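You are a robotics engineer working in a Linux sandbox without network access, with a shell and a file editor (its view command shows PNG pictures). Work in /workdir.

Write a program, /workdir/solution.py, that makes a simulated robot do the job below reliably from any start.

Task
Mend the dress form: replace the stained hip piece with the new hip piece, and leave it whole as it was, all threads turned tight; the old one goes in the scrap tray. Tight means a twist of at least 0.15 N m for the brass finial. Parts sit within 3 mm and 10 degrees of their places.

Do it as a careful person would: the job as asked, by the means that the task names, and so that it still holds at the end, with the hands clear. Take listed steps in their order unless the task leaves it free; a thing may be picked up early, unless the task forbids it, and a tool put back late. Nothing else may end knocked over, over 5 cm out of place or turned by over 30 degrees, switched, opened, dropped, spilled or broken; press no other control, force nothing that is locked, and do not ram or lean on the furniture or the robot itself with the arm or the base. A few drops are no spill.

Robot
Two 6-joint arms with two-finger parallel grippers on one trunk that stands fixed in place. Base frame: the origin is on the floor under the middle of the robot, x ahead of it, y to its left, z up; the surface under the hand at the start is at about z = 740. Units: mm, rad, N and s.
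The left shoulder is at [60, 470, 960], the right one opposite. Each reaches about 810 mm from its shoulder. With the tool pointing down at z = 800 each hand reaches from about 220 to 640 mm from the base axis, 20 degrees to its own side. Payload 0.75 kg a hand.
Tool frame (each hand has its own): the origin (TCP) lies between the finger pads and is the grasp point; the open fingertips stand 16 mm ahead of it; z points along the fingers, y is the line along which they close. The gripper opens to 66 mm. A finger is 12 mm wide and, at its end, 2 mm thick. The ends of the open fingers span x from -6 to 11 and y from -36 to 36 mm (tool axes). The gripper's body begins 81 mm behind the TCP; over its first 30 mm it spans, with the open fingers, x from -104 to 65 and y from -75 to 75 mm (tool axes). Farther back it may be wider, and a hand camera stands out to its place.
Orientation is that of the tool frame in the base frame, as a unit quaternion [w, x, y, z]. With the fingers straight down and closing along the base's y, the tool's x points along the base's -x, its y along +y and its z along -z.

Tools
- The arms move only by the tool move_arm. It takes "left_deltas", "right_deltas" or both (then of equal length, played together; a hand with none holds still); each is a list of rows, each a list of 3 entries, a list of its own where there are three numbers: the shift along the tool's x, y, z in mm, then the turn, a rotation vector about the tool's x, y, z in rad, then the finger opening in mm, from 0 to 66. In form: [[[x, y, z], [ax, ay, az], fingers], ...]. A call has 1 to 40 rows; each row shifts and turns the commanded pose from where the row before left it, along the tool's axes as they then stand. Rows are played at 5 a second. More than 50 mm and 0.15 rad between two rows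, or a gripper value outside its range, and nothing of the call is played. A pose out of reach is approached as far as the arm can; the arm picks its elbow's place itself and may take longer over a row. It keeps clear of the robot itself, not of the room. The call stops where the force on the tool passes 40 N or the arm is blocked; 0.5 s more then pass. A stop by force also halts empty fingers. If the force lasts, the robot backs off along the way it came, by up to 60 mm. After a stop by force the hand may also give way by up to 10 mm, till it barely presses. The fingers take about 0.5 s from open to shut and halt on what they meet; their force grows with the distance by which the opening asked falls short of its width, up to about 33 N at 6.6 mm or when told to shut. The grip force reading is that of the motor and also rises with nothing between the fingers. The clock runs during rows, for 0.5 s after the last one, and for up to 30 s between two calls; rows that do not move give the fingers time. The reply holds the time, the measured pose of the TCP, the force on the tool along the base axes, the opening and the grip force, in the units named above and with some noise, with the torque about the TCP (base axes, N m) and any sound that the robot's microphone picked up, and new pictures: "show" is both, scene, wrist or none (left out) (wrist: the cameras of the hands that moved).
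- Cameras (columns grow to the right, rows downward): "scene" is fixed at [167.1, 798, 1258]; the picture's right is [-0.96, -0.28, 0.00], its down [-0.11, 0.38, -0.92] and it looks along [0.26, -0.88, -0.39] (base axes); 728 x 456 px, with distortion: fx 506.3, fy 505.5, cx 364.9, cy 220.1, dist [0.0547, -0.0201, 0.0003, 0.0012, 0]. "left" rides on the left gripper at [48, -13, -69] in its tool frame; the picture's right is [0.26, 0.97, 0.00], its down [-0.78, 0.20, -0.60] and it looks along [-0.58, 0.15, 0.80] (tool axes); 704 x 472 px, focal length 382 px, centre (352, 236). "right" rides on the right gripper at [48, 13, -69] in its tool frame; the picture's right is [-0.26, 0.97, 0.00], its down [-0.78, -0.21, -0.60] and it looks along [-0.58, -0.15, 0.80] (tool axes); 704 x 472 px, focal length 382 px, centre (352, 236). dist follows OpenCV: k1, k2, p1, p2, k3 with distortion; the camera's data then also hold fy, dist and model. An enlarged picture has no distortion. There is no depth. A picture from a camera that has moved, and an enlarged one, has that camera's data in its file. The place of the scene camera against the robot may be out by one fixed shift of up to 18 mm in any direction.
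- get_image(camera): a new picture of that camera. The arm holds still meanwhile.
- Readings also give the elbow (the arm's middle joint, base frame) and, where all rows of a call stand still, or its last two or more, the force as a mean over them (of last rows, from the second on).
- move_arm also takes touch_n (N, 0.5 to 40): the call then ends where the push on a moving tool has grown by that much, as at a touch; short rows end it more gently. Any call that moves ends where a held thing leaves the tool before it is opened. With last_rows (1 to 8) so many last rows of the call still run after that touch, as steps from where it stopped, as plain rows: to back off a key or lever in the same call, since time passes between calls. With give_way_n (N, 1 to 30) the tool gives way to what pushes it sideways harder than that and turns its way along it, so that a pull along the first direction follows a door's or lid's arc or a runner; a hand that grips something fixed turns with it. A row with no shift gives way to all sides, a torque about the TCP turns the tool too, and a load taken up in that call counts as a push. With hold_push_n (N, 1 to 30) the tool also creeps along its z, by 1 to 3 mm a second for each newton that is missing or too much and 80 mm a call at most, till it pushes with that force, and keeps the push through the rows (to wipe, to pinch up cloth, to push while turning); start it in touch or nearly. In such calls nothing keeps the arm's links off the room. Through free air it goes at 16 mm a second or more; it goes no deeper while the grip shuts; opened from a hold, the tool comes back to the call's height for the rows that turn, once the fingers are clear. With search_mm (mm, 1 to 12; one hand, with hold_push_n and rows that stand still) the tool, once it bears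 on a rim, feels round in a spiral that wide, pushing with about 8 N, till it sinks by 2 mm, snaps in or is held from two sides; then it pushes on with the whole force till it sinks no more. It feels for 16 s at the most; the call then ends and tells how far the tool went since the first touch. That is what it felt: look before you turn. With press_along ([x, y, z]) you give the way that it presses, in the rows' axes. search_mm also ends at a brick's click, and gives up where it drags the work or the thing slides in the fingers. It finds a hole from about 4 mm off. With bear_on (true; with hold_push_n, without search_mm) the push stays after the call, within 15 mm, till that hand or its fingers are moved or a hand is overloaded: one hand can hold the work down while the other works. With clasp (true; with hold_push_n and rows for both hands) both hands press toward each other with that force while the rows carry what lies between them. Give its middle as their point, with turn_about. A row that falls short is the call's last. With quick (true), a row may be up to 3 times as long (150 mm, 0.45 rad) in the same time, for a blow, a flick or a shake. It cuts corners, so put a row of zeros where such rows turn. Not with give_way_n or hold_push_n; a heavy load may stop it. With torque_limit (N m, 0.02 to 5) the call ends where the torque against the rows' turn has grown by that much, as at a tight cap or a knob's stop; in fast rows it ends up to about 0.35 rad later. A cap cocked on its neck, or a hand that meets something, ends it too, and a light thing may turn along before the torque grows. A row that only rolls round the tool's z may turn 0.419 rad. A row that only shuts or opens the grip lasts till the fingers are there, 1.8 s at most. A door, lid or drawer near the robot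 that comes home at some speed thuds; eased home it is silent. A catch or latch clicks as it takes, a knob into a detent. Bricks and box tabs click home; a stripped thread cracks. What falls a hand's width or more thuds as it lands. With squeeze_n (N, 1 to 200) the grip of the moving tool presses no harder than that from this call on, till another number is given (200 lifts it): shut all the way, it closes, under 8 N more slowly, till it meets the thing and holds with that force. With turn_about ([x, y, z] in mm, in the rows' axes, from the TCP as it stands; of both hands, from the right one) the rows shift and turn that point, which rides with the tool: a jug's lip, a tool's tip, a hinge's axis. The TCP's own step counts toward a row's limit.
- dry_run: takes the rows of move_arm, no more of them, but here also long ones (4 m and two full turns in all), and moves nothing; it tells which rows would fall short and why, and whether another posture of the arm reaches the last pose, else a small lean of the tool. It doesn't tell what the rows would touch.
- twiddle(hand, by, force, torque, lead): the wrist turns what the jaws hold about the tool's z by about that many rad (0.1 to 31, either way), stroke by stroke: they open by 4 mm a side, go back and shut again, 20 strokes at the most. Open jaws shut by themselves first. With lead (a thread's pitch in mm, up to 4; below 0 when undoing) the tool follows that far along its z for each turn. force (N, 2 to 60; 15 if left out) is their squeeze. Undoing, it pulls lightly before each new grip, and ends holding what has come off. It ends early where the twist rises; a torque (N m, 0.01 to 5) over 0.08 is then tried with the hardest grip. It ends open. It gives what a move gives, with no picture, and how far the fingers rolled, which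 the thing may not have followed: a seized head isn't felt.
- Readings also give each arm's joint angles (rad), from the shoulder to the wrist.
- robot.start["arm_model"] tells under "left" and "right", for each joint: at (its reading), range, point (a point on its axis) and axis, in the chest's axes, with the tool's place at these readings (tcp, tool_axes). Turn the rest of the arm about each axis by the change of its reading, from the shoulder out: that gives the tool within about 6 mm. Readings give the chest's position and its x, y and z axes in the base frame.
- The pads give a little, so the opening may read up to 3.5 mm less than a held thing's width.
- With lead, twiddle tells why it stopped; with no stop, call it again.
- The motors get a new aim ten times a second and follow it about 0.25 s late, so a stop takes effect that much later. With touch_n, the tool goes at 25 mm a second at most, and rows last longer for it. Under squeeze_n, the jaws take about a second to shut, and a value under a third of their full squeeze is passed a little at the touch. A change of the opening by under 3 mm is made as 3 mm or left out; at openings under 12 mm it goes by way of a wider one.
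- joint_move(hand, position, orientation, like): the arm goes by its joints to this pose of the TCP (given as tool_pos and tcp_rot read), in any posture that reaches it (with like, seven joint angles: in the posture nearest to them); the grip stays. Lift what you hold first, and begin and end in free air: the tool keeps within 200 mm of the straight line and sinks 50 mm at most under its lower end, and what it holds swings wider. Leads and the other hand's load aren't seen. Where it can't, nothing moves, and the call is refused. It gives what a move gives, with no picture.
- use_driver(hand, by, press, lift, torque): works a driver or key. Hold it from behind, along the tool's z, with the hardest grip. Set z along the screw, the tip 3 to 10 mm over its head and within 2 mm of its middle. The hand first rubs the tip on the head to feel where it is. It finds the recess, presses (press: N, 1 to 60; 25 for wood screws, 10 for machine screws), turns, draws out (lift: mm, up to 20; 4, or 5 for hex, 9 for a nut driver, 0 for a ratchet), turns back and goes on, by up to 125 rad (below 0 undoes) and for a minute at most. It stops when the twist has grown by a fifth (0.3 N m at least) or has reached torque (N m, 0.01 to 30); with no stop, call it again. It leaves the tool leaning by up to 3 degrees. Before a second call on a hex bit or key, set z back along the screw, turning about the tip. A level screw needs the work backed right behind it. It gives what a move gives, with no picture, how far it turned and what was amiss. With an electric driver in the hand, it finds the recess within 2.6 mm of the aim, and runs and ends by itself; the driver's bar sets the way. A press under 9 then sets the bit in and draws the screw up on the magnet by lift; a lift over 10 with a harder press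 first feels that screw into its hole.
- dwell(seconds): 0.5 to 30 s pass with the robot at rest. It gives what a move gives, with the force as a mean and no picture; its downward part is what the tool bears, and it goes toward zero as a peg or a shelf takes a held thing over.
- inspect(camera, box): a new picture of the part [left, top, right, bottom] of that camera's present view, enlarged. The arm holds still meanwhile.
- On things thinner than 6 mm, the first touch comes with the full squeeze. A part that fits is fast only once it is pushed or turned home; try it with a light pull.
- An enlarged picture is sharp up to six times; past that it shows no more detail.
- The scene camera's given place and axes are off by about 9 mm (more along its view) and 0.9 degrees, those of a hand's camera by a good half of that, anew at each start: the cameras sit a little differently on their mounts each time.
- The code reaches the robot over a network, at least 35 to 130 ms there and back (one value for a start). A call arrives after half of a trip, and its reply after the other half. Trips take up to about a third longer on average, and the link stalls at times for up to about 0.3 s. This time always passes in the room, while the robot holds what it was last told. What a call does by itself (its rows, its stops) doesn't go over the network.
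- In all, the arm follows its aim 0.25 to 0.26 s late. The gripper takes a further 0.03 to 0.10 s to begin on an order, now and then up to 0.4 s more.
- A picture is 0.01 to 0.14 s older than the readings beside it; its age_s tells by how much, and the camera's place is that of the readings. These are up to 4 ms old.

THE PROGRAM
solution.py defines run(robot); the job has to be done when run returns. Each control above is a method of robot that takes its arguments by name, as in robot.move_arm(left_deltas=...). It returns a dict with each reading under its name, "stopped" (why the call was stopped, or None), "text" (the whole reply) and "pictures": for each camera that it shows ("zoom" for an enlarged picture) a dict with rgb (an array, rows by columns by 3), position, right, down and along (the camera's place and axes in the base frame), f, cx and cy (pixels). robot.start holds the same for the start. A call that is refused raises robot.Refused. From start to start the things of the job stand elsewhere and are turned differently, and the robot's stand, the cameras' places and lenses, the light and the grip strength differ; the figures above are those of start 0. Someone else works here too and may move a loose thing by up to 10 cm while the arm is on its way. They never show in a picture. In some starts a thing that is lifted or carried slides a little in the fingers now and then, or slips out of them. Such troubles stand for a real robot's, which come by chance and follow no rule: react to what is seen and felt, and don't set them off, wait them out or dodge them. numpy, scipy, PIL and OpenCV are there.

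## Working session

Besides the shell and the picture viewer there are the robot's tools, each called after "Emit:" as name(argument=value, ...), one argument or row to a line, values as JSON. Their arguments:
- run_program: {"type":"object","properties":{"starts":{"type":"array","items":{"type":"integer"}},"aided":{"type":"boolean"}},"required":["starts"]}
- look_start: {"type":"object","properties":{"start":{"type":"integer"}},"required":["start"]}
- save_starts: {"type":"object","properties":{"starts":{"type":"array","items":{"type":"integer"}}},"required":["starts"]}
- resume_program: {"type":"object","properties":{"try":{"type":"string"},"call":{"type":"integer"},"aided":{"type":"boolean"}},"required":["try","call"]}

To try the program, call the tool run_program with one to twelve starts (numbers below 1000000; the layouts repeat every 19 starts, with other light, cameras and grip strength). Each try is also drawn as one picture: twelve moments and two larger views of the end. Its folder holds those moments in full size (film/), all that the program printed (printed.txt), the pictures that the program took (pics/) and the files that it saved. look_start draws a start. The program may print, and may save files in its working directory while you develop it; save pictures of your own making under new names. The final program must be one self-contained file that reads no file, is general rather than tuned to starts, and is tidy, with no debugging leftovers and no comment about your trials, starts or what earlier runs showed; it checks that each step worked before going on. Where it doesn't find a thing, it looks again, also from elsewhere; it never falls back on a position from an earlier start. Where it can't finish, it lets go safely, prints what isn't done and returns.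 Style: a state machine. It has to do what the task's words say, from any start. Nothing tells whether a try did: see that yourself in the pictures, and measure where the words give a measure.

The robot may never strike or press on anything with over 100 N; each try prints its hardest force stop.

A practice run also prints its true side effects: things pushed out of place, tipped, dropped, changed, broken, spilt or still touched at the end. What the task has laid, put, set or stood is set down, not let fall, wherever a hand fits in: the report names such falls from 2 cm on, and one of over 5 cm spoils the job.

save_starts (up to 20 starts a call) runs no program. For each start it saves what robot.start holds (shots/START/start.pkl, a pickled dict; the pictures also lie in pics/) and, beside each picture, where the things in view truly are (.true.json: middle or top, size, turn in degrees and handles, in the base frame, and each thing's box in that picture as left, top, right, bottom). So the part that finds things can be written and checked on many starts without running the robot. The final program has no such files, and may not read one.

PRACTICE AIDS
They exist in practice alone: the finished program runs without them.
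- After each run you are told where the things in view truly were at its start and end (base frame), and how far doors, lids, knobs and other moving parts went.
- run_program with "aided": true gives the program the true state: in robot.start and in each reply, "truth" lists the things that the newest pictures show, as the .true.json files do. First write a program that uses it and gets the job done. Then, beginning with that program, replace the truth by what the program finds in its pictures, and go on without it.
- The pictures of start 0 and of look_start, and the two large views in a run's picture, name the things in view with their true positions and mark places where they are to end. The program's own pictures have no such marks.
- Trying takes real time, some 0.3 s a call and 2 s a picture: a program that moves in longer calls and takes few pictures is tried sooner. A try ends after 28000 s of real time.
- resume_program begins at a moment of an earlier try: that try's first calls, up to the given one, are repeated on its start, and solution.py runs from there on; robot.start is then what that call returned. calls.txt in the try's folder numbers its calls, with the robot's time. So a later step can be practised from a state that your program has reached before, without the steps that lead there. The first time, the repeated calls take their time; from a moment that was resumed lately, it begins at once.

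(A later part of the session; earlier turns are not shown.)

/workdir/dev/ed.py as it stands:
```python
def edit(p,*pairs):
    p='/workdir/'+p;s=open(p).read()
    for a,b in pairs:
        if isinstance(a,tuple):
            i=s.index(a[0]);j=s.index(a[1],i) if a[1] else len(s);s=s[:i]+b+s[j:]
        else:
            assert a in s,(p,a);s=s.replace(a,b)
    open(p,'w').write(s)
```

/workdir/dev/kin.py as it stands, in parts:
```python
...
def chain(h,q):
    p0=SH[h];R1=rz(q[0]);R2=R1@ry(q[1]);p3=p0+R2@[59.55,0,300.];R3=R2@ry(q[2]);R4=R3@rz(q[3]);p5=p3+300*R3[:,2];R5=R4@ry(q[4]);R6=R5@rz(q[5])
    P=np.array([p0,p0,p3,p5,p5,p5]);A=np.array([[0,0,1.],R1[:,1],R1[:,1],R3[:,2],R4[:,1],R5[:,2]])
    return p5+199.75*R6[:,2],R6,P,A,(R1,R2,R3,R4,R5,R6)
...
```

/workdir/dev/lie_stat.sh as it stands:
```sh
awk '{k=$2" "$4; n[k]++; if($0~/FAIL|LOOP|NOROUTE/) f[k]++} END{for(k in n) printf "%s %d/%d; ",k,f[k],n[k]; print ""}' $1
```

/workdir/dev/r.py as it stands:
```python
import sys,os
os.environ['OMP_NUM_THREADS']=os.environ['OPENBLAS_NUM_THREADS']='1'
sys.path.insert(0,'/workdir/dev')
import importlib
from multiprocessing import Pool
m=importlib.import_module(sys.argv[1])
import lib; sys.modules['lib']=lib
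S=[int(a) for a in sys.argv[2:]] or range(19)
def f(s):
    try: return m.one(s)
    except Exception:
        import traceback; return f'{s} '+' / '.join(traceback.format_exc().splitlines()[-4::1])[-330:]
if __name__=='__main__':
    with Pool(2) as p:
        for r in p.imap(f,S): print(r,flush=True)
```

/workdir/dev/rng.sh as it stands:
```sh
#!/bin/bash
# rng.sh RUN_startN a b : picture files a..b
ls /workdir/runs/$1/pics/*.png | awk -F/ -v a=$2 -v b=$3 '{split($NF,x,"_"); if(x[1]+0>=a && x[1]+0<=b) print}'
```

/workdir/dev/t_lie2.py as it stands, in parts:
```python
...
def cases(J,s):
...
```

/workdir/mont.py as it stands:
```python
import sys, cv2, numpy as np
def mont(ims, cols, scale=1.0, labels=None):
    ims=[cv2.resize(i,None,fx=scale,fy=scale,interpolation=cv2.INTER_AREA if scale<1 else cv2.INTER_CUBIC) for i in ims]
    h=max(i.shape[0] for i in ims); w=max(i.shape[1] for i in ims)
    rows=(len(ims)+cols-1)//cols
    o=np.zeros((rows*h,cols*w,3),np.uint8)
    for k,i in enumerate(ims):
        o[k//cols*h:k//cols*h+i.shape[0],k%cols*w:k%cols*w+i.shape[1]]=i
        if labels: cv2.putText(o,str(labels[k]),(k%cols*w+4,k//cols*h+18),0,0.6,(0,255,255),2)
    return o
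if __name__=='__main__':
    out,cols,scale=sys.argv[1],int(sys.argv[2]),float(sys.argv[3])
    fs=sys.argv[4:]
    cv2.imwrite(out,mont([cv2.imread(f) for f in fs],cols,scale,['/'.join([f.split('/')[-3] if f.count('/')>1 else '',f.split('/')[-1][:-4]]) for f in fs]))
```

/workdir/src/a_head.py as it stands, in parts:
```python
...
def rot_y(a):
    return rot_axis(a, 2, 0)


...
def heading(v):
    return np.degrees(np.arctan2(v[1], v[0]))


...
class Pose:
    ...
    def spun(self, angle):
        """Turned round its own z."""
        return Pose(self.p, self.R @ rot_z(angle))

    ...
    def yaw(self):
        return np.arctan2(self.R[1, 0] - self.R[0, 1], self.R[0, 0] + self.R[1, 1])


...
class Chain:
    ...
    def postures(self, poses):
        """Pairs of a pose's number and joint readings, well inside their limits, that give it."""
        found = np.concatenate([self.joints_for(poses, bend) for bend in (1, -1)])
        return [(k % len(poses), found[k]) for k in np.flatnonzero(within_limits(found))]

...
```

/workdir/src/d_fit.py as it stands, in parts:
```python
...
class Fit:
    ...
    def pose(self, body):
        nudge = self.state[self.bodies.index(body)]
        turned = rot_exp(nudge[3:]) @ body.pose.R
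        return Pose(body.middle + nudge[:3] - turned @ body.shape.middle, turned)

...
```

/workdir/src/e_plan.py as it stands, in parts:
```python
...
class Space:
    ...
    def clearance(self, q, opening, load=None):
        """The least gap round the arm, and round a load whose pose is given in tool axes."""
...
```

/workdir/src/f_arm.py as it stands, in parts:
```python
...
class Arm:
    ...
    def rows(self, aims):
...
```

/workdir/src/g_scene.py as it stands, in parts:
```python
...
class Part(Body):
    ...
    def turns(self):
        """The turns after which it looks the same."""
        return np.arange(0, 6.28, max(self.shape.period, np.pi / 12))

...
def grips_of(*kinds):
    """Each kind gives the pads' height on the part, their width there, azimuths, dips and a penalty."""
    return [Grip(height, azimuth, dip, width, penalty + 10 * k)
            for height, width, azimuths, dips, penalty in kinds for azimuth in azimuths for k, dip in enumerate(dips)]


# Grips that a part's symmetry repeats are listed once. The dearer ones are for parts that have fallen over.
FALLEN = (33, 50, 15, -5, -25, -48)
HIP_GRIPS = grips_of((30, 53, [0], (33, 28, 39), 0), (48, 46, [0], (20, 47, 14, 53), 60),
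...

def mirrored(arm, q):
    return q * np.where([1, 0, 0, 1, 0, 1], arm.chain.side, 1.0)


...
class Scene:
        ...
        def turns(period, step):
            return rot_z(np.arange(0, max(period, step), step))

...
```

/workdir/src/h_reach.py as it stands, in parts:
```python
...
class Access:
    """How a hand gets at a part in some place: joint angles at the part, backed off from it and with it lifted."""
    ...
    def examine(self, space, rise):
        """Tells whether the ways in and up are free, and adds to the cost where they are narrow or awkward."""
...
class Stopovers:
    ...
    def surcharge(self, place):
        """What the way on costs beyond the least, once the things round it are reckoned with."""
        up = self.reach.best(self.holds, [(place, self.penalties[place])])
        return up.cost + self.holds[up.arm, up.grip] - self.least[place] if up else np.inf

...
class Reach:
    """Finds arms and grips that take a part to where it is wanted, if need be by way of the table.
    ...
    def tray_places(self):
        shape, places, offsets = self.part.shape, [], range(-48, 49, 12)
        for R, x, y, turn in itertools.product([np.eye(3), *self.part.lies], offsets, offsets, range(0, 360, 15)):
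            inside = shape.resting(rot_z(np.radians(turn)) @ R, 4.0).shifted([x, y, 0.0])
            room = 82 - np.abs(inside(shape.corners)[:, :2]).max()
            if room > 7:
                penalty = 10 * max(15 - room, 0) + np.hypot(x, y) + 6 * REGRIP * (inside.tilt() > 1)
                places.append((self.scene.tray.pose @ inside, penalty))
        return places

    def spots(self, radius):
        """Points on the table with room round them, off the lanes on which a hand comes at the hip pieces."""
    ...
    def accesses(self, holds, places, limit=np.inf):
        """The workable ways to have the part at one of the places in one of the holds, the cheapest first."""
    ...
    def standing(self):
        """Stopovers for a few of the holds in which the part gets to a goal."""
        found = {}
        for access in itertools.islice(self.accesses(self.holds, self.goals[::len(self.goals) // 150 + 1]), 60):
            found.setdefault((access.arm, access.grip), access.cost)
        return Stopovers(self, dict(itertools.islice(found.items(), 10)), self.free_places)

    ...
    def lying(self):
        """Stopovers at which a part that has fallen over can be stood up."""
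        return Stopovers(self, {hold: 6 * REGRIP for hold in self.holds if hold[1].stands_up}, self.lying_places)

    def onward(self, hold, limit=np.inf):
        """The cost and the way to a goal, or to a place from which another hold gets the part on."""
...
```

```bash
cd /workdir; ls runs/037_start37/pics | grep png | sed 's/.png//' | tr '\n' ' ' | cut -c600-2200; python3 mont.py v/a.jpg 6 0.42 $(dev/rng.sh 037_start37 365 450)
```

```text
231_zoom 237_zoom 239_zoom 250_zoom 255_zoom 263_zoom 265_zoom 267_zoom 273_zoom 278_right 279_right 280_right 281_right 282_right 284_zoom 285_right 286_zoom 288_left 289_left 290_left 291_left 292_left 294_left 295_left 296_left 298_right 299_right 300_right 301_right 303_right 304_right 305_right 306_right 307_right 309_zoom 310_right 311_zoom 314_zoom 316_zoom 321_zoom 324_zoom 332_zoom 334_zoom 337_zoom 344_zoom 347_zoom 353_zoom 356_zoom 358_left 359_left 360_left 362_left 363_left 364_zoom 365_left 366_zoom 369_zoom 371_zoom 374_zoom 379_zoom 381_left 382_zoom 383_zoom 390_zoom 393_zoom 395_zoom 399_zoom 403_zoom 406_zoom 407_right 408_zoom 409_right 410_zoom 416_zoom 429_right 430_zoom 433_zoom 435_zoom 437_zoom 440_zoom 442_zoom 443_right 444_zoom 445_right 447_right 448_zoom 454_zoom 459_zoom 471_right 472_zoom 476_zoom 478_zoom 482_zoom 489_zoom 492_zoom 501_zoom 502_right 503_right 506_right 507_right 508_right 509_zoom 510_right 511_zoom 513_zoom 515_zoom 518_zoom 523_zoom 525_zoom 526_left 527_zoom 528_left 530_zoom 534_zoom 536_zoom 542_left 543_zoom 546_zoom 548_zoom 551_zoom 555_zoom 557_zoom 558_left 559_zoom 560_left 561_zoom 566_zoom 572_left 573_zoom 575_left 581_zoom 584_zoom 594_zoom 596_zoom 610_zoom 612_zoom 625_zoom 627_zoom 638_zoom 640_zoom 652_zoom 655_zoom 668_zoom 670_zoom 680_zoom 682_zoom 692_zoom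 694_zoom 705_zoom 708_zoom 721_zoom 723_zoom 735_zoom 737_zoom 750_zoom 752_zoom 766_zoom 768_zoom 783_zoom 785_zoom 797_zoom 799_zoom 813_zoom 819_left 820_zoom 823_right 824_zoom 825_right 826_zoom 827_right 828_zoom 829_right 830_zoom 
```

View /workdir/v/a.jpg

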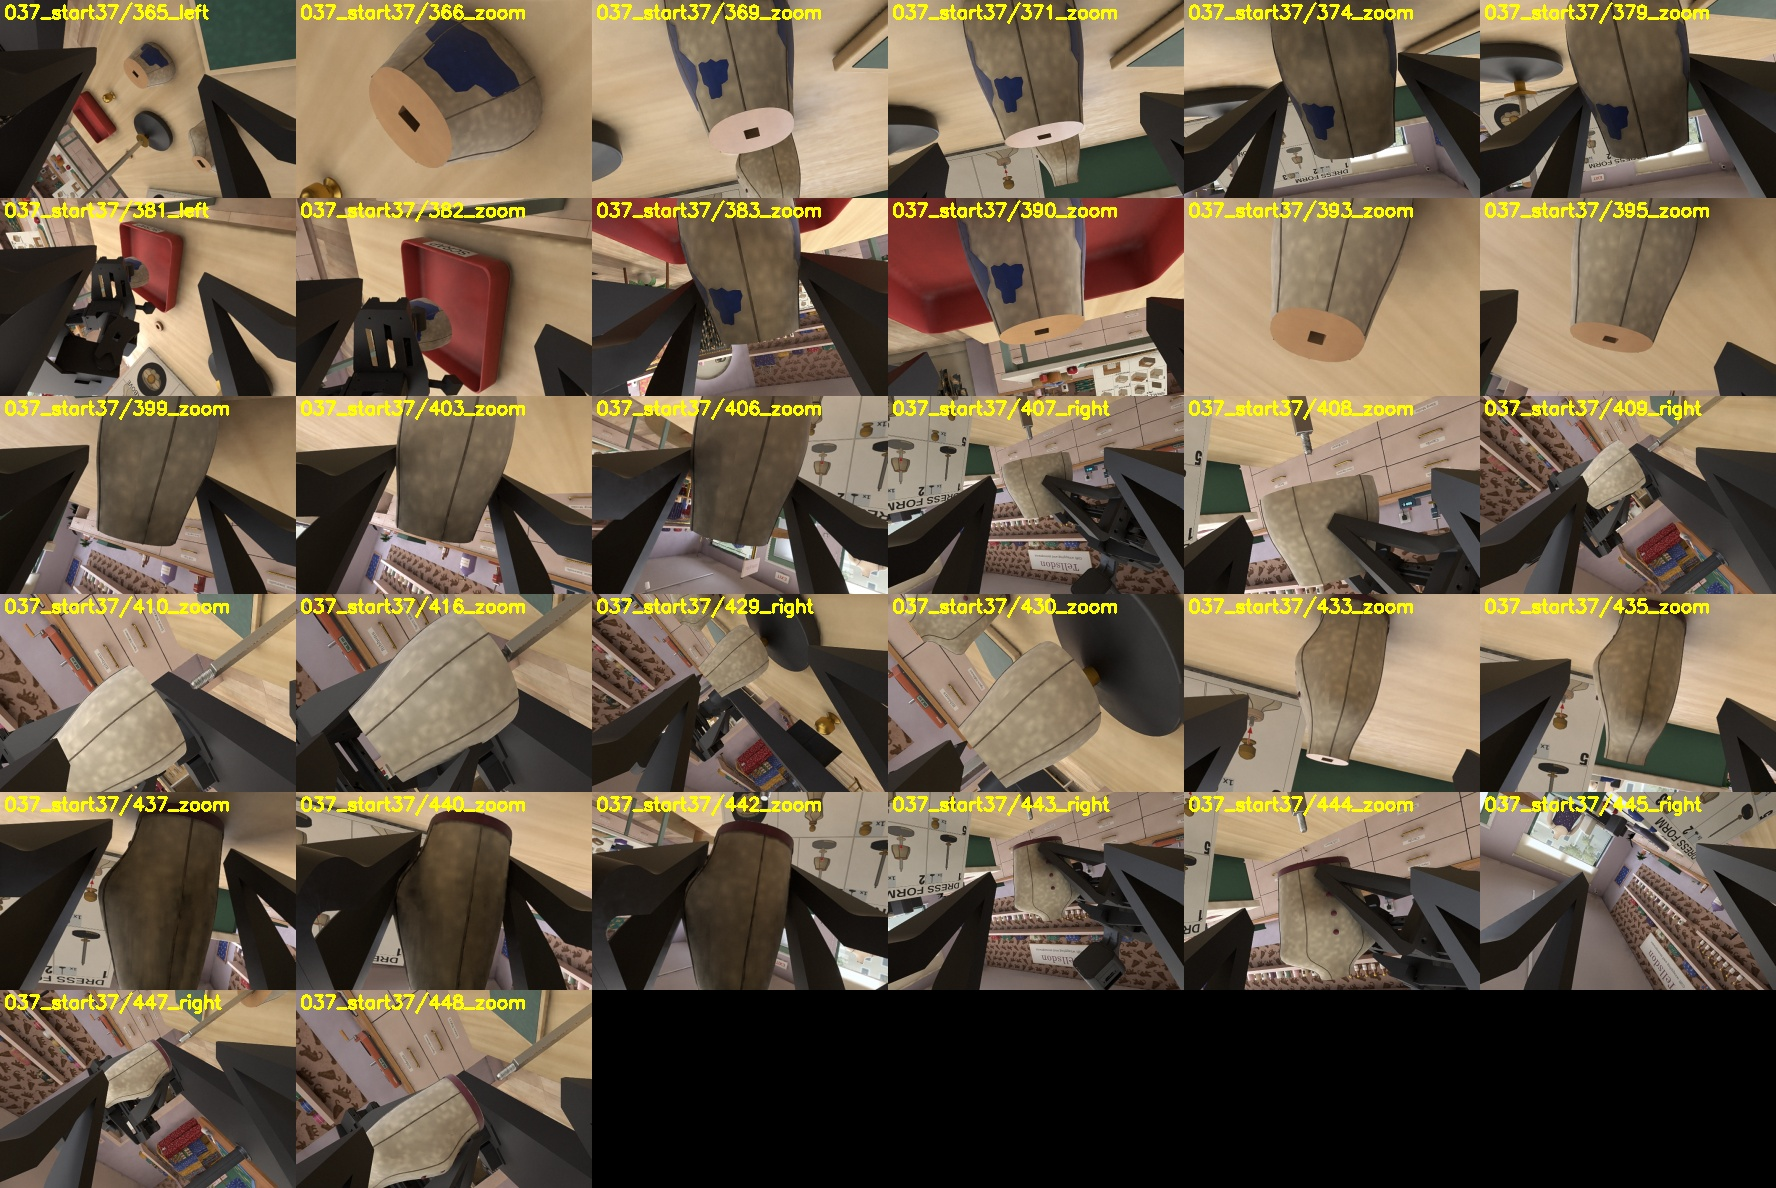

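```bash
cd /workdir; python3 mont.py v/a.jpg 5 0.48 $(dev/rng.sh 037_start37 476 530)
```

```text
(no output)
```

View /workdir/v/a.jpg

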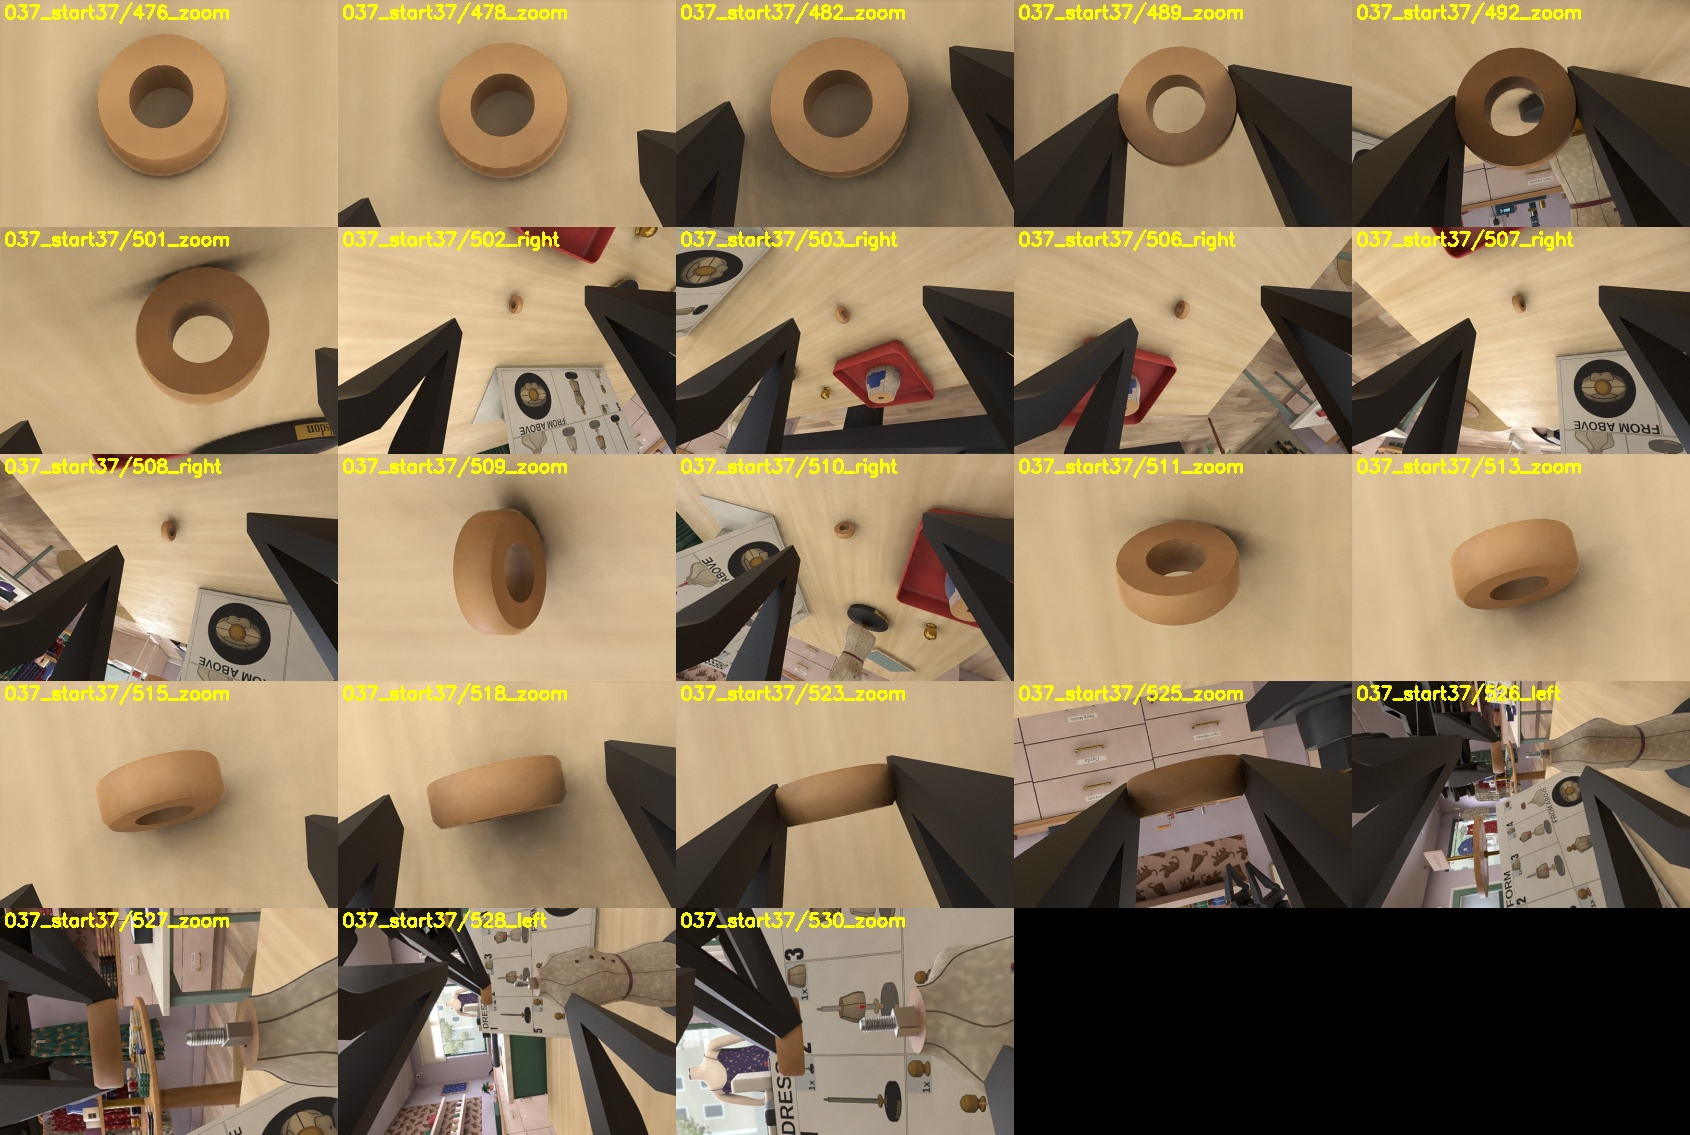

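```bash
cd /workdir/dev; python3 - <<'E'
from ed import edit
edit('src/g_scene.py',(("FALLEN = (","def mirrored"),'''FALLEN, UPENDED = (33, 50, 15, -5, -25, -48), (-58, -66, -90, -147)
HIP_GRIPS = grips_of((30, 53, [0], (33, 28, 39), 0), (48, 46, [0], (20, 47, 14, 53), 60),
                     (38, 50, [0], (60, 75, 90), 40), (30, 53, [0], FALLEN[2:], 900), (20, 56, [0], UPENDED, 900),
                     (56, 60, [90], FALLEN, 1000), (56, 58, [68, 112], FALLEN, 1100))
BUST_GRIPS = grips_of((13, 43, [0, 180], (38, 44), 0), (13, 44, [0, 180], (51, 58), 100),
                      (13, 43, [0, 180], FALLEN, 900), (13, 61, [90, 270], FALLEN, 1000),
                      (13, 60, [68, 112, 248, 292], FALLEN, 1100))
RING_GRIPS = grips_of((8, 30.5, [90], [90], 0), (9.3, 30.5, [90], [72], 10), (10, 30.5, [90], [62], 30),
                      (5, 30.5, [90], FALLEN, 1000), (2, 30.5, [90], UPENDED[:3], 1000))
FINIAL_GRIPS = grips_of((16.5, 24, [90], (90, 72, 62), 0), (16.5, 24, [90], (*FALLEN, *UPENDED, -135), 400))


'''))
E
ONLY="nec" python3 r.py t_lie2 > lie_1.txt; bash lie_stat.sh lie_1.txt; cat lie_1.txt
```

```text
nec D 2/38; nec U 2/19; 
0 nec 0 D [ 669 -425] az-151 (scrap 213) r-58>Sl l33>P 5s
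0 nec 1 D [441 -87] az141 (leafl 89) r-58>Sl l33>P 5s
0 nec 2 U [359   7] az0 (stand 61) l72>P 3s
1 nec 0 D [ 415 -417] az104 (scrap 28) r-58>Sl l33>P 4s
1 nec 1 D [ 309 -181] az-55 (stand 4) FAIL 0s
1 nec 2 U [287 116] az0 (spare 5) r62>P 4s
2 nec 0 D [314 -68] az83 (stand 17) r-58>Sl r33>P 6s
2 nec 1 D [272 451] az-138 (spare 104) l-58>Sl l33>P 4s
2 nec 2 U [ 283 -171] az0 (scrap 46) r72>P 5s
3 nec 0 D [ 351 -147] az99 (scrap 14) r-58>Sl r33>P 5s
3 nec 1 D [ 534 -215] az-160 (scrap 40) r-58>Sl r33>P 4s
3 nec 2 U [491  69] az0 (stand 72) l62>P 4s
4 nec 0 D [444 185] az-38 (spare 38) l-58>Sl l33>P 4s
4 nec 1 D [468 194] az-14 (spare 26) l-58>Sl l33>P 4s
4 nec 2 U [564  10] az0 (leafl 60) l50>P 1s
5 nec 0 D [ 421 -370] az-175 (scrap 38) r-58>Sl r33>P 4s
5 nec 1 D [310 262] az133 (spare 28) l-58>Sl l33>P 4s
5 nec 2 U [ 380 -128] az0 (scrap 3) r72>P 3s
6 nec 0 D [289 -58] az-96 (stand 59) r-58>Sl l33>P 4s
6 nec 1 D [ 269 -119] az-173 (stand 123) r-58>Sl l33>P 4s
6 nec 2 U [ 272 -116] az0 (stand 119) r72>P 3s
7 nec 0 D [288  57] az167 (spare 63) l-58>Sl l33>P 4s
7 nec 1 D [467   9] az20 (stand 37) l-58>Sl l33>P 4s
7 nec 2 U [ 294 -295] az0 (scrap 10) r90>P 0s
8 nec 0 D [502 -46] az146 (stand 60) r-58>Sl r33>P 4s
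8 nec 1 D [ 460 -142] az-77 (scrap 37) r-58>Sl l33>P 5s
8 nec 2 U [528 -13] az0 (stand 38) r62>S l72>P 6s
9 nec 0 D [471 198] az-35 (stand 30) l-58>Sl l33>P 5s
9 nec 1 D [ 578 -246] az126 (leafl 110) r-58>Sl r33>P 6s
9 nec 2 U [416 285] az0 (spare 25) l72>P 1s
10 nec 0 D [372  90] az-122 (stand 34) l-58>Sl l33>P 5s
10 nec 1 D [469 412] az122 (spare 4) l-58>Sl l33>P 4s
10 nec 2 U [531 225] az0 (spare 10) l72>P 0s
11 nec 0 D [ 562 -134] az63 (leafl 30) FAIL 1s
11 nec 1 D [581  77] az24 (leafl 14) l-58>Sl l33>P 3s
11 nec 2 U [385 187] az0 (stand 92) l72>P 2s
12 nec 0 D [429 297] az33 (spare 27) l-58>Sl l33>P 4s
12 nec 1 D [325 103] az-79 (stand 13) r-58>Sl r33>P 5s
12 nec 2 U [288   6] az0 (scrap 39) l90>P 1s
13 nec 0 D [385  12] az98 (stand 21) r-58>Sl r33>P 5s
13 nec 1 D [417 -45] az107 (stand 80) r-58>Sl r33>P 5s
13 nec 2 U [434 -65] az0 (leafl 107) r72>P 2s
14 nec 0 D [561 212] az79 (leafl 7) l-58>Sl l33>P 4s
14 nec 1 D [484 216] az37 (spare 43) l-58>Sl l33>P 4s
14 nec 2 U [579  46] az0 (leafl 11) FAIL 0s
15 nec 0 D [541 208] az-84 (stand 16) l-58>Sl l33>P 3s
15 nec 1 D [409 283] az-160 (spare 7) l-58>Sl l33>P 3s
15 nec 2 U [ 567 -230] az0 (scrap 10) r72>S l72>P 3s
16 nec 0 D [547 -66] az-6 (leafl 67) r-58>Sl r33>P 4s
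16 nec 1 D [635 261] az106 (spare 95) l-58>Sl l33>P 4s
16 nec 2 U [686  -2] az0 (leafl 29) FAIL 0s
17 nec 0 D [ 460 -133] az-126 (stand 11) r-58>Sl l33>P 4s
17 nec 1 D [ 481 -159] az149 (stand 41) r-58>Sl l33>P 4s
17 nec 2 U [ 485 -273] az0 (scrap 6) r72>P 3s
18 nec 0 D [ 613 -132] az99 (stand 49) r-58>Sl r33>P 4s
18 nec 1 D [327  63] az125 (spare 92) l-58>Sl l33>P 5s
18 nec 2 U [ 639 -475] az0 (leafl 99) r72>P 0s
```

```bash
cd /workdir/dev; python3 - <<'E'
from ed import edit
edit('src/h_reach.py',("""        for R, x, y, turn in itertools.product([np.eye(3), *self.part.lies], offsets, offsets, range(0, 360, 15)):
""","""        attitudes = [np.eye(3), *self.part.lies, rot_y(np.pi)]
        for R, x, y, turn in itertools.product(attitudes, offsets, offsets, range(0, 360, 15)):
"""))
E
time ONLY="sta new bus fin" python3 r.py t_lie2 > lie_1.txt; bash lie_stat.sh lie_1.txt; grep 'FAIL\|LOOP\|NOROUTE' lie_1.txt | sort -k2,2 -k4,4 -s; awk '{t=$NF; sub("s","",t); if (t+0>15) print}' lie_1.txt
```

```text
fin L 2/38; new D 3/9; bus L 6/57; sta L 2/38; fin D 2/19; new U 0/10; sta D 0/9; new L 6/38; sta U 0/10; 
0 bus 1 L [644 314] az158 (leafl 4) FAIL 0s
8 bus 1 L [607 125] az-122 (leafl 35) FAIL 1s
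8 bus 2 L [579  54] az160 (stand 7) FAIL 0s
14 bus 2 L [684 469] az11 (spare 160) FAIL 1s
15 bus 0 L [611 233] az-99 (stand 70) l-5>Sl l-5>Sl l-5>Sl l-5>Sl l-5>Sl l-5>Sl l-5>Sl l-5>Sl l-5>Sl l-5>Sl l-5>Sl l-5>Sl LOOP 11s
15 bus 2 L [600 140] az-134 (stand 31) FAIL 0s
1 fin 2 D [ 273 -230] az-10 (scrap 4) FAIL 1s
17 fin 2 D [601 -13] az148 (leafl 24) FAIL 0s
0 fin 0 L [399  51] az119 (stand 6) FAIL 0s
14 fin 0 L [686   4] az138 (leafl 39) FAIL 0s
3 new 2 D [543 162] az-30 (spare 6) FAIL 1s
15 new 2 D [297 223] az-12 (neck  37) FAIL 1s
17 new 2 D [ 602 -205] az-55 (finia 18) FAIL 0s
7 new 0 L [ 467 -220] az89 (finia 7) FAIL 1s
8 new 0 L [571 179] az-168 (spare 31) FAIL 1s
9 new 0 L [ 680 -235] az144 (leafl 67) FAIL 0s
10 new 0 L [686  80] az1 (leafl 9) FAIL 0s
15 new 0 L [602 118] az80 (stand 50) FAIL 0s
15 new 1 L [462  47] az-37 (bust  4) FAIL 0s
3 sta 1 L [589  78] az-143 (neck  28) FAIL 0s
7 sta 1 L [ 518 -129] az160 (finia 20) FAIL 0s
real	5m32.712s
user	10m38.598s
sys	0m0.700s
```

```bash
cd /workdir/dev; cat > t_why.py <<'E'
from t_lie2 import *
def why(s,name,kk):
    J=mk(s);sc=J.scene
    for part,kind,k in cases(J,s):
        if part.name[:3]==name and k==kk: break
    print('==',s,name,kk,part.middle,'stand',sc.stand.pose.p,'leaflet',sc.leaflet.pose.p,np.degrees(sc.leaflet.pose.yaw()))
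    return J,sc,part
def table(sc,part):
    R=Reach(sc,part);rows=[]
    for arm,g in R.holds:
        for k,q in arm.chain.postures([part.pose.spun(t)@g.pose for t in part.turns()]):
            a=Access(arm,g,part.pose.spun(part.turns()[k]),q,0);c=R.spaces[arm].clearance(q,g.opening)
            if c>-12: rows.append((c,arm.hand,g.dip,g.width,a.examine(R.spaces[arm],50),round(heading((a.place@g.pose).R[:,2])),round(np.degrees(np.arcsin(-(a.place@g.pose).R[2,2]))),a))
    for r in sorted(rows,key=lambda r:-r[0])[:6]: print('  ',round(r[0],1),*r[1:-1],round(R.onward((r[-1].arm,r[-1].grip))[0],0) if r[4] else '')
    return R
if __name__=='__main__':
    for c in sys.argv[1:]:
        s,n,k=c.split(',');J,sc,part=why(int(s),n,int(k));table(sc,part)
E
(python3 t_why.py 8,bus,1 14,bus,2 15,bus,2 15,bus,0 8,new,0 9,new,0 15,new,0 > w1.txt &  python3 t_why.py 3,sta,1 7,sta,1 15,new,2 3,new,2 17,fin,2 0,fin,0 14,nec,2 11,nec,0 > w2.txt; wait); cat w1.txt w2.txt
```

```text
== 8 bus 1 [607.7  125.76 764.47] stand [477.  82. 740.] leaflet [ 758.63 -136.56  748.17] -93.84584432546015
   7.9 left -5 60 True -45 67 inf
   -1.3 left 15 60 False 4 64 
   -1.3 left 15 60 False 4 64 
== 14 bus 2 [684.19 469.66 764.47] stand [479.  67. 740.] leaflet [707.66  42.06 742.53] -81.78600909533749
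   26.1 left -5 61 True 11 85 inf
   24.1 left -25 61 True 11 65 inf
   23.0 left -48 61 True 11 42 inf
   23.0 left -48 61 True 11 42 inf
   13.4 left -5 60 True -66 67 inf
   11.6 left -25 60 True -28 57 inf
== 15 bus 2 [600.18 140.84 764.47] stand [482. 145. 740.] leaflet [807.11  49.31 743.16] -93.0328945034458
   0.4 left -5 60 False -57 67 
   0.4 left -5 60 False -57 67 
   -1.0 left 15 60 False -8 64 
   -1.0 left 15 60 False -8 64 
== 15 bus 0 [611.77 233.73 764.47] stand [482. 145. 740.] leaflet [807.11  49.31 743.16] -93.0328945034458
   26.1 left -5 61 True -99 85 inf
   24.1 left -25 61 True -99 65 inf
   24.1 left -25 61 True -99 65 inf
   13.4 left -5 60 True -22 67 4698.0
   13.4 left 15 60 True 27 64 inf
   13.4 left 15 60 True 27 64 inf
== 8 new 0 [571.65 179.29 776.54] stand [477.  82. 740.] leaflet [ 758.63 -136.56  748.17] -93.84584432546015
   34.3 left -5 53 True 12 79 inf
   34.3 left -5 53 True 12 79 inf
   20.2 left 15 53 False 12 59 
   20.2 left 15 53 False 12 59 
   9.8 left 14 46 False 12 60 
   9.8 left 14 46 False 12 60 
== 9 new 0 [ 680.45 -235.64  776.54] stand [467.  98. 740.] leaflet [712.42  65.58 740.23] -103.65769758769686
== 15 new 0 [602.15 118.19 776.54] stand [482. 145. 740.] leaflet [807.11  49.31 743.16] -93.0328945034458
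== 3 sta 1 [589.18  78.76 776.54] stand [428. -58. 740.] leaflet [727.22 -99.94 741.2 ] -100.7343414135817
   -9.8 left -25 58 False -73 26 
   -9.8 left -25 58 False -73 26 
== 7 sta 1 [ 518.93 -129.98  776.54] stand [406. -79. 740.] leaflet [ 721.34 -101.64  744.87] -105.16251113630267
   11.7 right -25 53 False 160 81 
   -11.5 right -25 58 False 90 26 
   -11.5 right -25 58 False 90 26 
== 15 new 2 [297.29 223.46 770.98] stand [482. 145. 740.] leaflet [807.11  49.31 743.16] -93.0328945034458
   34.1 left -90 56 True -12 90 inf
   31.4 left -90 56 True -12 90 inf
   14.1 left -66 56 True 168 66 inf
   14.1 left -66 56 True 168 66 inf
   6.9 left -58 56 True 168 58 inf
   6.9 left -58 56 True 168 58 inf
== 3 new 2 [543.44 162.75 770.98] stand [428. -58. 740.] leaflet [727.22 -99.94 741.2 ] -100.7343414135817
   24.5 left -90 56 True -30 90 inf
   12.0 left -147 56 True -30 33 inf
   9.8 left -48 53 False -30 48 
   9.8 left -48 53 False -30 48 
   -0.7 left -48 58 False 38 48 
   -0.7 left -48 58 False 38 48 
== 17 fin 2 [601.2  -13.98 755.98] stand [453. -52. 740.] leaflet [ 797.77 -165.42  742.19] -70.37140477942901
   3.4 left -147 24 False -47 33 
   3.4 left -147 24 False -47 33 
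   -0.8 right -135 24 False 58 45 
   -0.8 right -135 24 False 58 45 
   -2.7 right -48 24 False 43 48 
   -3.5 right -135 24 False 43 45 
== 0 fin 0 [399.82  51.06 752.3 ] stand [465.  86. 740.] leaflet [666.79 120.74 744.75] -91.98044229216731
   -0.0 left -5 24 False 39 60 
   -0.0 left -5 24 False 39 60 
   -0.0 right -5 24 False 39 60 
   -0.0 right -5 24 False 39 60 
   -0.1 right 15 24 False 1 57 
   -0.1 right 15 24 False 1 57 
== 14 nec 2 [579.91  46.77 744.98] stand [479.  67. 740.] leaflet [707.66  42.06 742.53] -81.78600909533749
== 11 nec 0 [ 562.8  -134.31  744.98] stand [398.  25. 740.] leaflet [709.52   6.8  740.29] -90.00326420361613
   3.8 right -66 30.5 True 3 66 inf
   3.8 right -66 30.5 True 3 66 inf
   0.4 right -66 30.5 False -27 66 
   0.4 right -66 30.5 False -27 66 
   -0.1 right -66 30.5 False 78 66 
   -0.1 right -66 30.5 False 78 66 
```

```bash
cd /workdir/dev; grep ' bus ' lie_1.txt | cut -c1-100; cat > w.py <<'E'
from t_why import *
J,sc,part=why(14,'bus',2);R=Reach(sc,part)
print('standing holds',[(a.hand,g.dip,g.width,round(c)) for (a,g),c in R.standing.holds.items()],len(R.standing.least),len(R.free_places))
print('lying',len(R.lying.least),len(R.lying_places), len(R.spots(part.shape.radius)))
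for arm,g in R.holds:
    if arm.hand=='left' and g.width==61:
        d=list(itertools.islice(R.accesses([(arm,g)],list(R.lying.least.items())),2000))
        s=list(itertools.islice(R.accesses([(arm,g)],list(R.standing.least.items())),2000))
        ok=[k for k,x in enumerate(d) if R.lying.surcharge(x.place)<1e9];ok2=[k for k,x in enumerate(s) if R.standing.surcharge(x.place)<1e9]
        print(g.dip,round(heading(g.pose.R[:,2])),len(d),len(ok),ok[:3],'|',len(s),len(ok2),ok2[:3])
E
python3 w.py
```

```text
0 bus 0 L [483 -18] az-57 (stand 4) r33>S r44>P 2s
0 bus 1 L [644 314] az158 (leafl 4) FAIL 0s
0 bus 2 L [477 -92] az-146 (leafl 32) r33>S r44>P 3s
1 bus 0 L [370 326] az17 (spare 4) l33>S l58>P 8s
1 bus 1 L [248  66] az51 (spare 27) l33>S l58>P 7s
1 bus 2 L [235  -9] az40 (stand 36) l33>S l58>P 7s
2 bus 0 L [251 302] az-67 (spare 17) l33>S l38>P 2s
2 bus 1 L [401  98] az-47 (stand 19) l-5>P 1s
2 bus 2 L [ 505 -355] az84 (scrap 19) r15>P 1s
3 bus 0 L [488 417] az130 (spare 21) l33>S l44>P 6s
3 bus 1 L [306 145] az142 (spare 34) l15>P 4s
3 bus 2 L [276 -69] az-11 (stand 55) r33>S r44>P 3s
4 bus 0 L [ 400 -185] az-157 (scrap 33) r15>P 1s
4 bus 1 L [ 473 -175] az36 (neck  51) r15>P 1s
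4 bus 2 L [339 156] az-84 (stand 27) l-5>Sl l33>S l38>P 4s
5 bus 0 L [ 331 -407] az66 (scrap 43) r33>S r38>P 3s
5 bus 1 L [379  98] az-17 (stand 9) l33>S r58>P 3s
5 bus 2 L [266 139] az151 (stand 79) l-5>P 2s
6 bus 0 L [278 430] az-98 (spare 16) l33>P 1s
6 bus 1 L [ 346 -141] az127 (scrap 40) r33>P 1s
6 bus 2 L [ 539 -191] az-82 (scrap 37) r33>P 3s
7 bus 0 L [ 478 -267] az-161 (scrap 11) r15>P 1s
7 bus 1 L [351  19] az-25 (neck  6) l15>P 3s
7 bus 2 L [522 192] az-45 (spare 53) l15>P 3s
8 bus 0 L [ 415 -145] az-157 (scrap 28) r50>S r38>P 4s
8 bus 1 L [607 125] az-122 (leafl 35) FAIL 1s
8 bus 2 L [579  54] az160 (stand 7) FAIL 0s
9 bus 0 L [419 242] az76 (spare 38) l33>P 1s
9 bus 1 L [491 216] az93 (stand 18) l33>P 1s
9 bus 2 L [417 251] az-8 (spare 31) l33>P 1s
10 bus 0 L [548 -32] az-94 (leafl 47) r15>Sl r15>Sl r50>S l44>P 7s
10 bus 1 L [414  26] az-156 (stand 7) l33>S l44>P 3s
10 bus 2 L [ 470 -402] az117 (scrap 21) r15>P 1s
11 bus 0 L [458 252] az20 (spare 6) l33>S l38>P 4s
11 bus 1 L [291  27] az-61 (stand 9) l15>P 2s
11 bus 2 L [396 210] az-66 (spare 52) l15>P 1s
12 bus 0 L [355 -23] az166 (scrap 21) l33>P 2s
12 bus 1 L [345   8] az-72 (neck  39) l15>P 3s
12 bus 2 L [280   1] az-169 (scrap 19) l-5>Sl l33>P 5s
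13 bus 0 L [461 328] az-38 (spare 6) l33>P 1s
13 bus 1 L [368 119] az-97 (stand 3) l-5>P 1s
13 bus 2 L [355 134] az-170 (stand 8) l15>P 1s
14 bus 0 L [384 205] az39 (spare 5) l33>S l44>P 1s
14 bus 1 L [487 206] az-122 (spare 19) l33>S l44>P 1s
14 bus 2 L [684 469] az11 (spare 160) FAIL 1s
15 bus 0 L [611 233] az-99 (stand 70) l-5>Sl l-5>Sl l-5>Sl l-5>Sl l-5>Sl l-5>Sl l-5>Sl l-5>Sl l-5>Sl
15 bus 1 L [384 -13] az-142 (finia 7) l15>P 3s
15 bus 2 L [600 140] az-134 (stand 31) FAIL 0s
16 bus 0 L [355 -53] az-44 (scrap 50) l-5>P 4s
16 bus 1 L [427   9] az75 (stand 18) l15>P 3s
16 bus 2 L [416 -35] az-136 (scrap 39) l15>P 2s
17 bus 0 L [382  55] az152 (stand 23) l33>P 1s
17 bus 1 L [ 646 -207] az124 (leafl 28) r33>S r44>P 2s
17 bus 2 L [489  90] az-177 (spare 41) l33>P 1s
18 bus 0 L [ 554 -315] az-69 (finia 7) r-5>P 1s
18 bus 1 L [579 -25] az-47 (stand 20) l-48>Sl l33>S l44>P 5s
18 bus 2 L [393 -77] az16 (stand 8) r-5>P 1s
== 14 bus 2 [684.19 469.66 764.47] stand [479.  67. 740.] leaflet [707.66  42.06 742.53] -81.78600909533749
standing holds [('left', 38, 43, 23), ('left', 44, 43, 32), ('right', 44, 43, 34), ('left', 51, 44, 122), ('right', 38, 43, 125), ('right', 51, 44, 139), ('left', 58, 44, 147), ('left', 33, 43, 923), ('left', 50, 43, 932), ('right', 50, 43, 941)] 414 570
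lying 314 360 29
33 90 0 0 [] | 7 5 [0, 1, 2]
50 90 0 0 [] | 12 10 [0, 1, 2]
15 90 0 0 [] | 0 0 []
-5 90 0 0 [] | 0 0 []
-25 90 0 0 [] | 0 0 []
-48 90 0 0 [] | 0 0 []
33 -90 0 0 [] | 8 8 [0, 1, 2]
50 -90 0 0 [] | 11 11 [0, 1, 2]
15 -90 0 0 [] | 0 0 []
-5 -90 0 0 [] | 0 0 []
-25 -90 0 0 [] | 0 0 []
-48 -90 0 0 [] | 0 0 []
```

```bash
cd /workdir/dev; cat > w.py <<'E'
from t_why import *
J,sc,part=why(14,'bus',2);R=Reach(sc,part)
print(sc.table_top,[np.int32(s[:2]).tolist() for s,c in R.spots(part.shape.radius)])
P=list(R.lying.least.items())
for arm,g in R.holds:
    if arm.hand=='left' and g.width==61 and g.dip in(-5,33):
        ps=arm.chain.postures([p@g.pose for p,_ in P])
        c=[R.spaces[arm].clearance(q,g.opening) for k,q in ps]
        print(g.dip,len(ps),np.sort(c)[::-1][:10],np.sort(c)[:3])
print(P[0][0].p,P[0][0].R,P[0][1],part.pose.p,part.pose.R)
E
python3 w.py
```

```text
== 14 bus 2 [684.19 469.66 764.47] stand [479.  67. 740.] leaflet [707.66  42.06 742.53] -81.78600909533749
(array([ 203.65, -641.14]), array([967.69, 580.13])) [[326, -456], [326, -418], [364, -456], [364, -418], [402, -456], [402, -418], [402, -380], [440, -456], [440, -418], [440, -380], [478, -456], [478, -418], [478, -380], [516, -456], [516, -418], [516, -380], [516, -342], [516, -190], [516, -152], [516, -114], [516, -76], [554, -456], [554, -418], [554, -380], [554, -342], [554, -304], [554, -266], [554, -228], [554, -190]]
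33 0 [] []
-5 0 [] []
33 0 [] []
-5 0 [] []
[ 304.   -417.89  767.24] [[ 0.87 -0.    0.5 ]
 [ 0.5   0.   -0.87]
 [ 0.    1.    0.  ]] 1878.248104486282 [640.93 461.58 767.24] [[-0.18 -0.    0.98]
 [ 0.98 -0.    0.18]
 [ 0.    1.    0.  ]]
```

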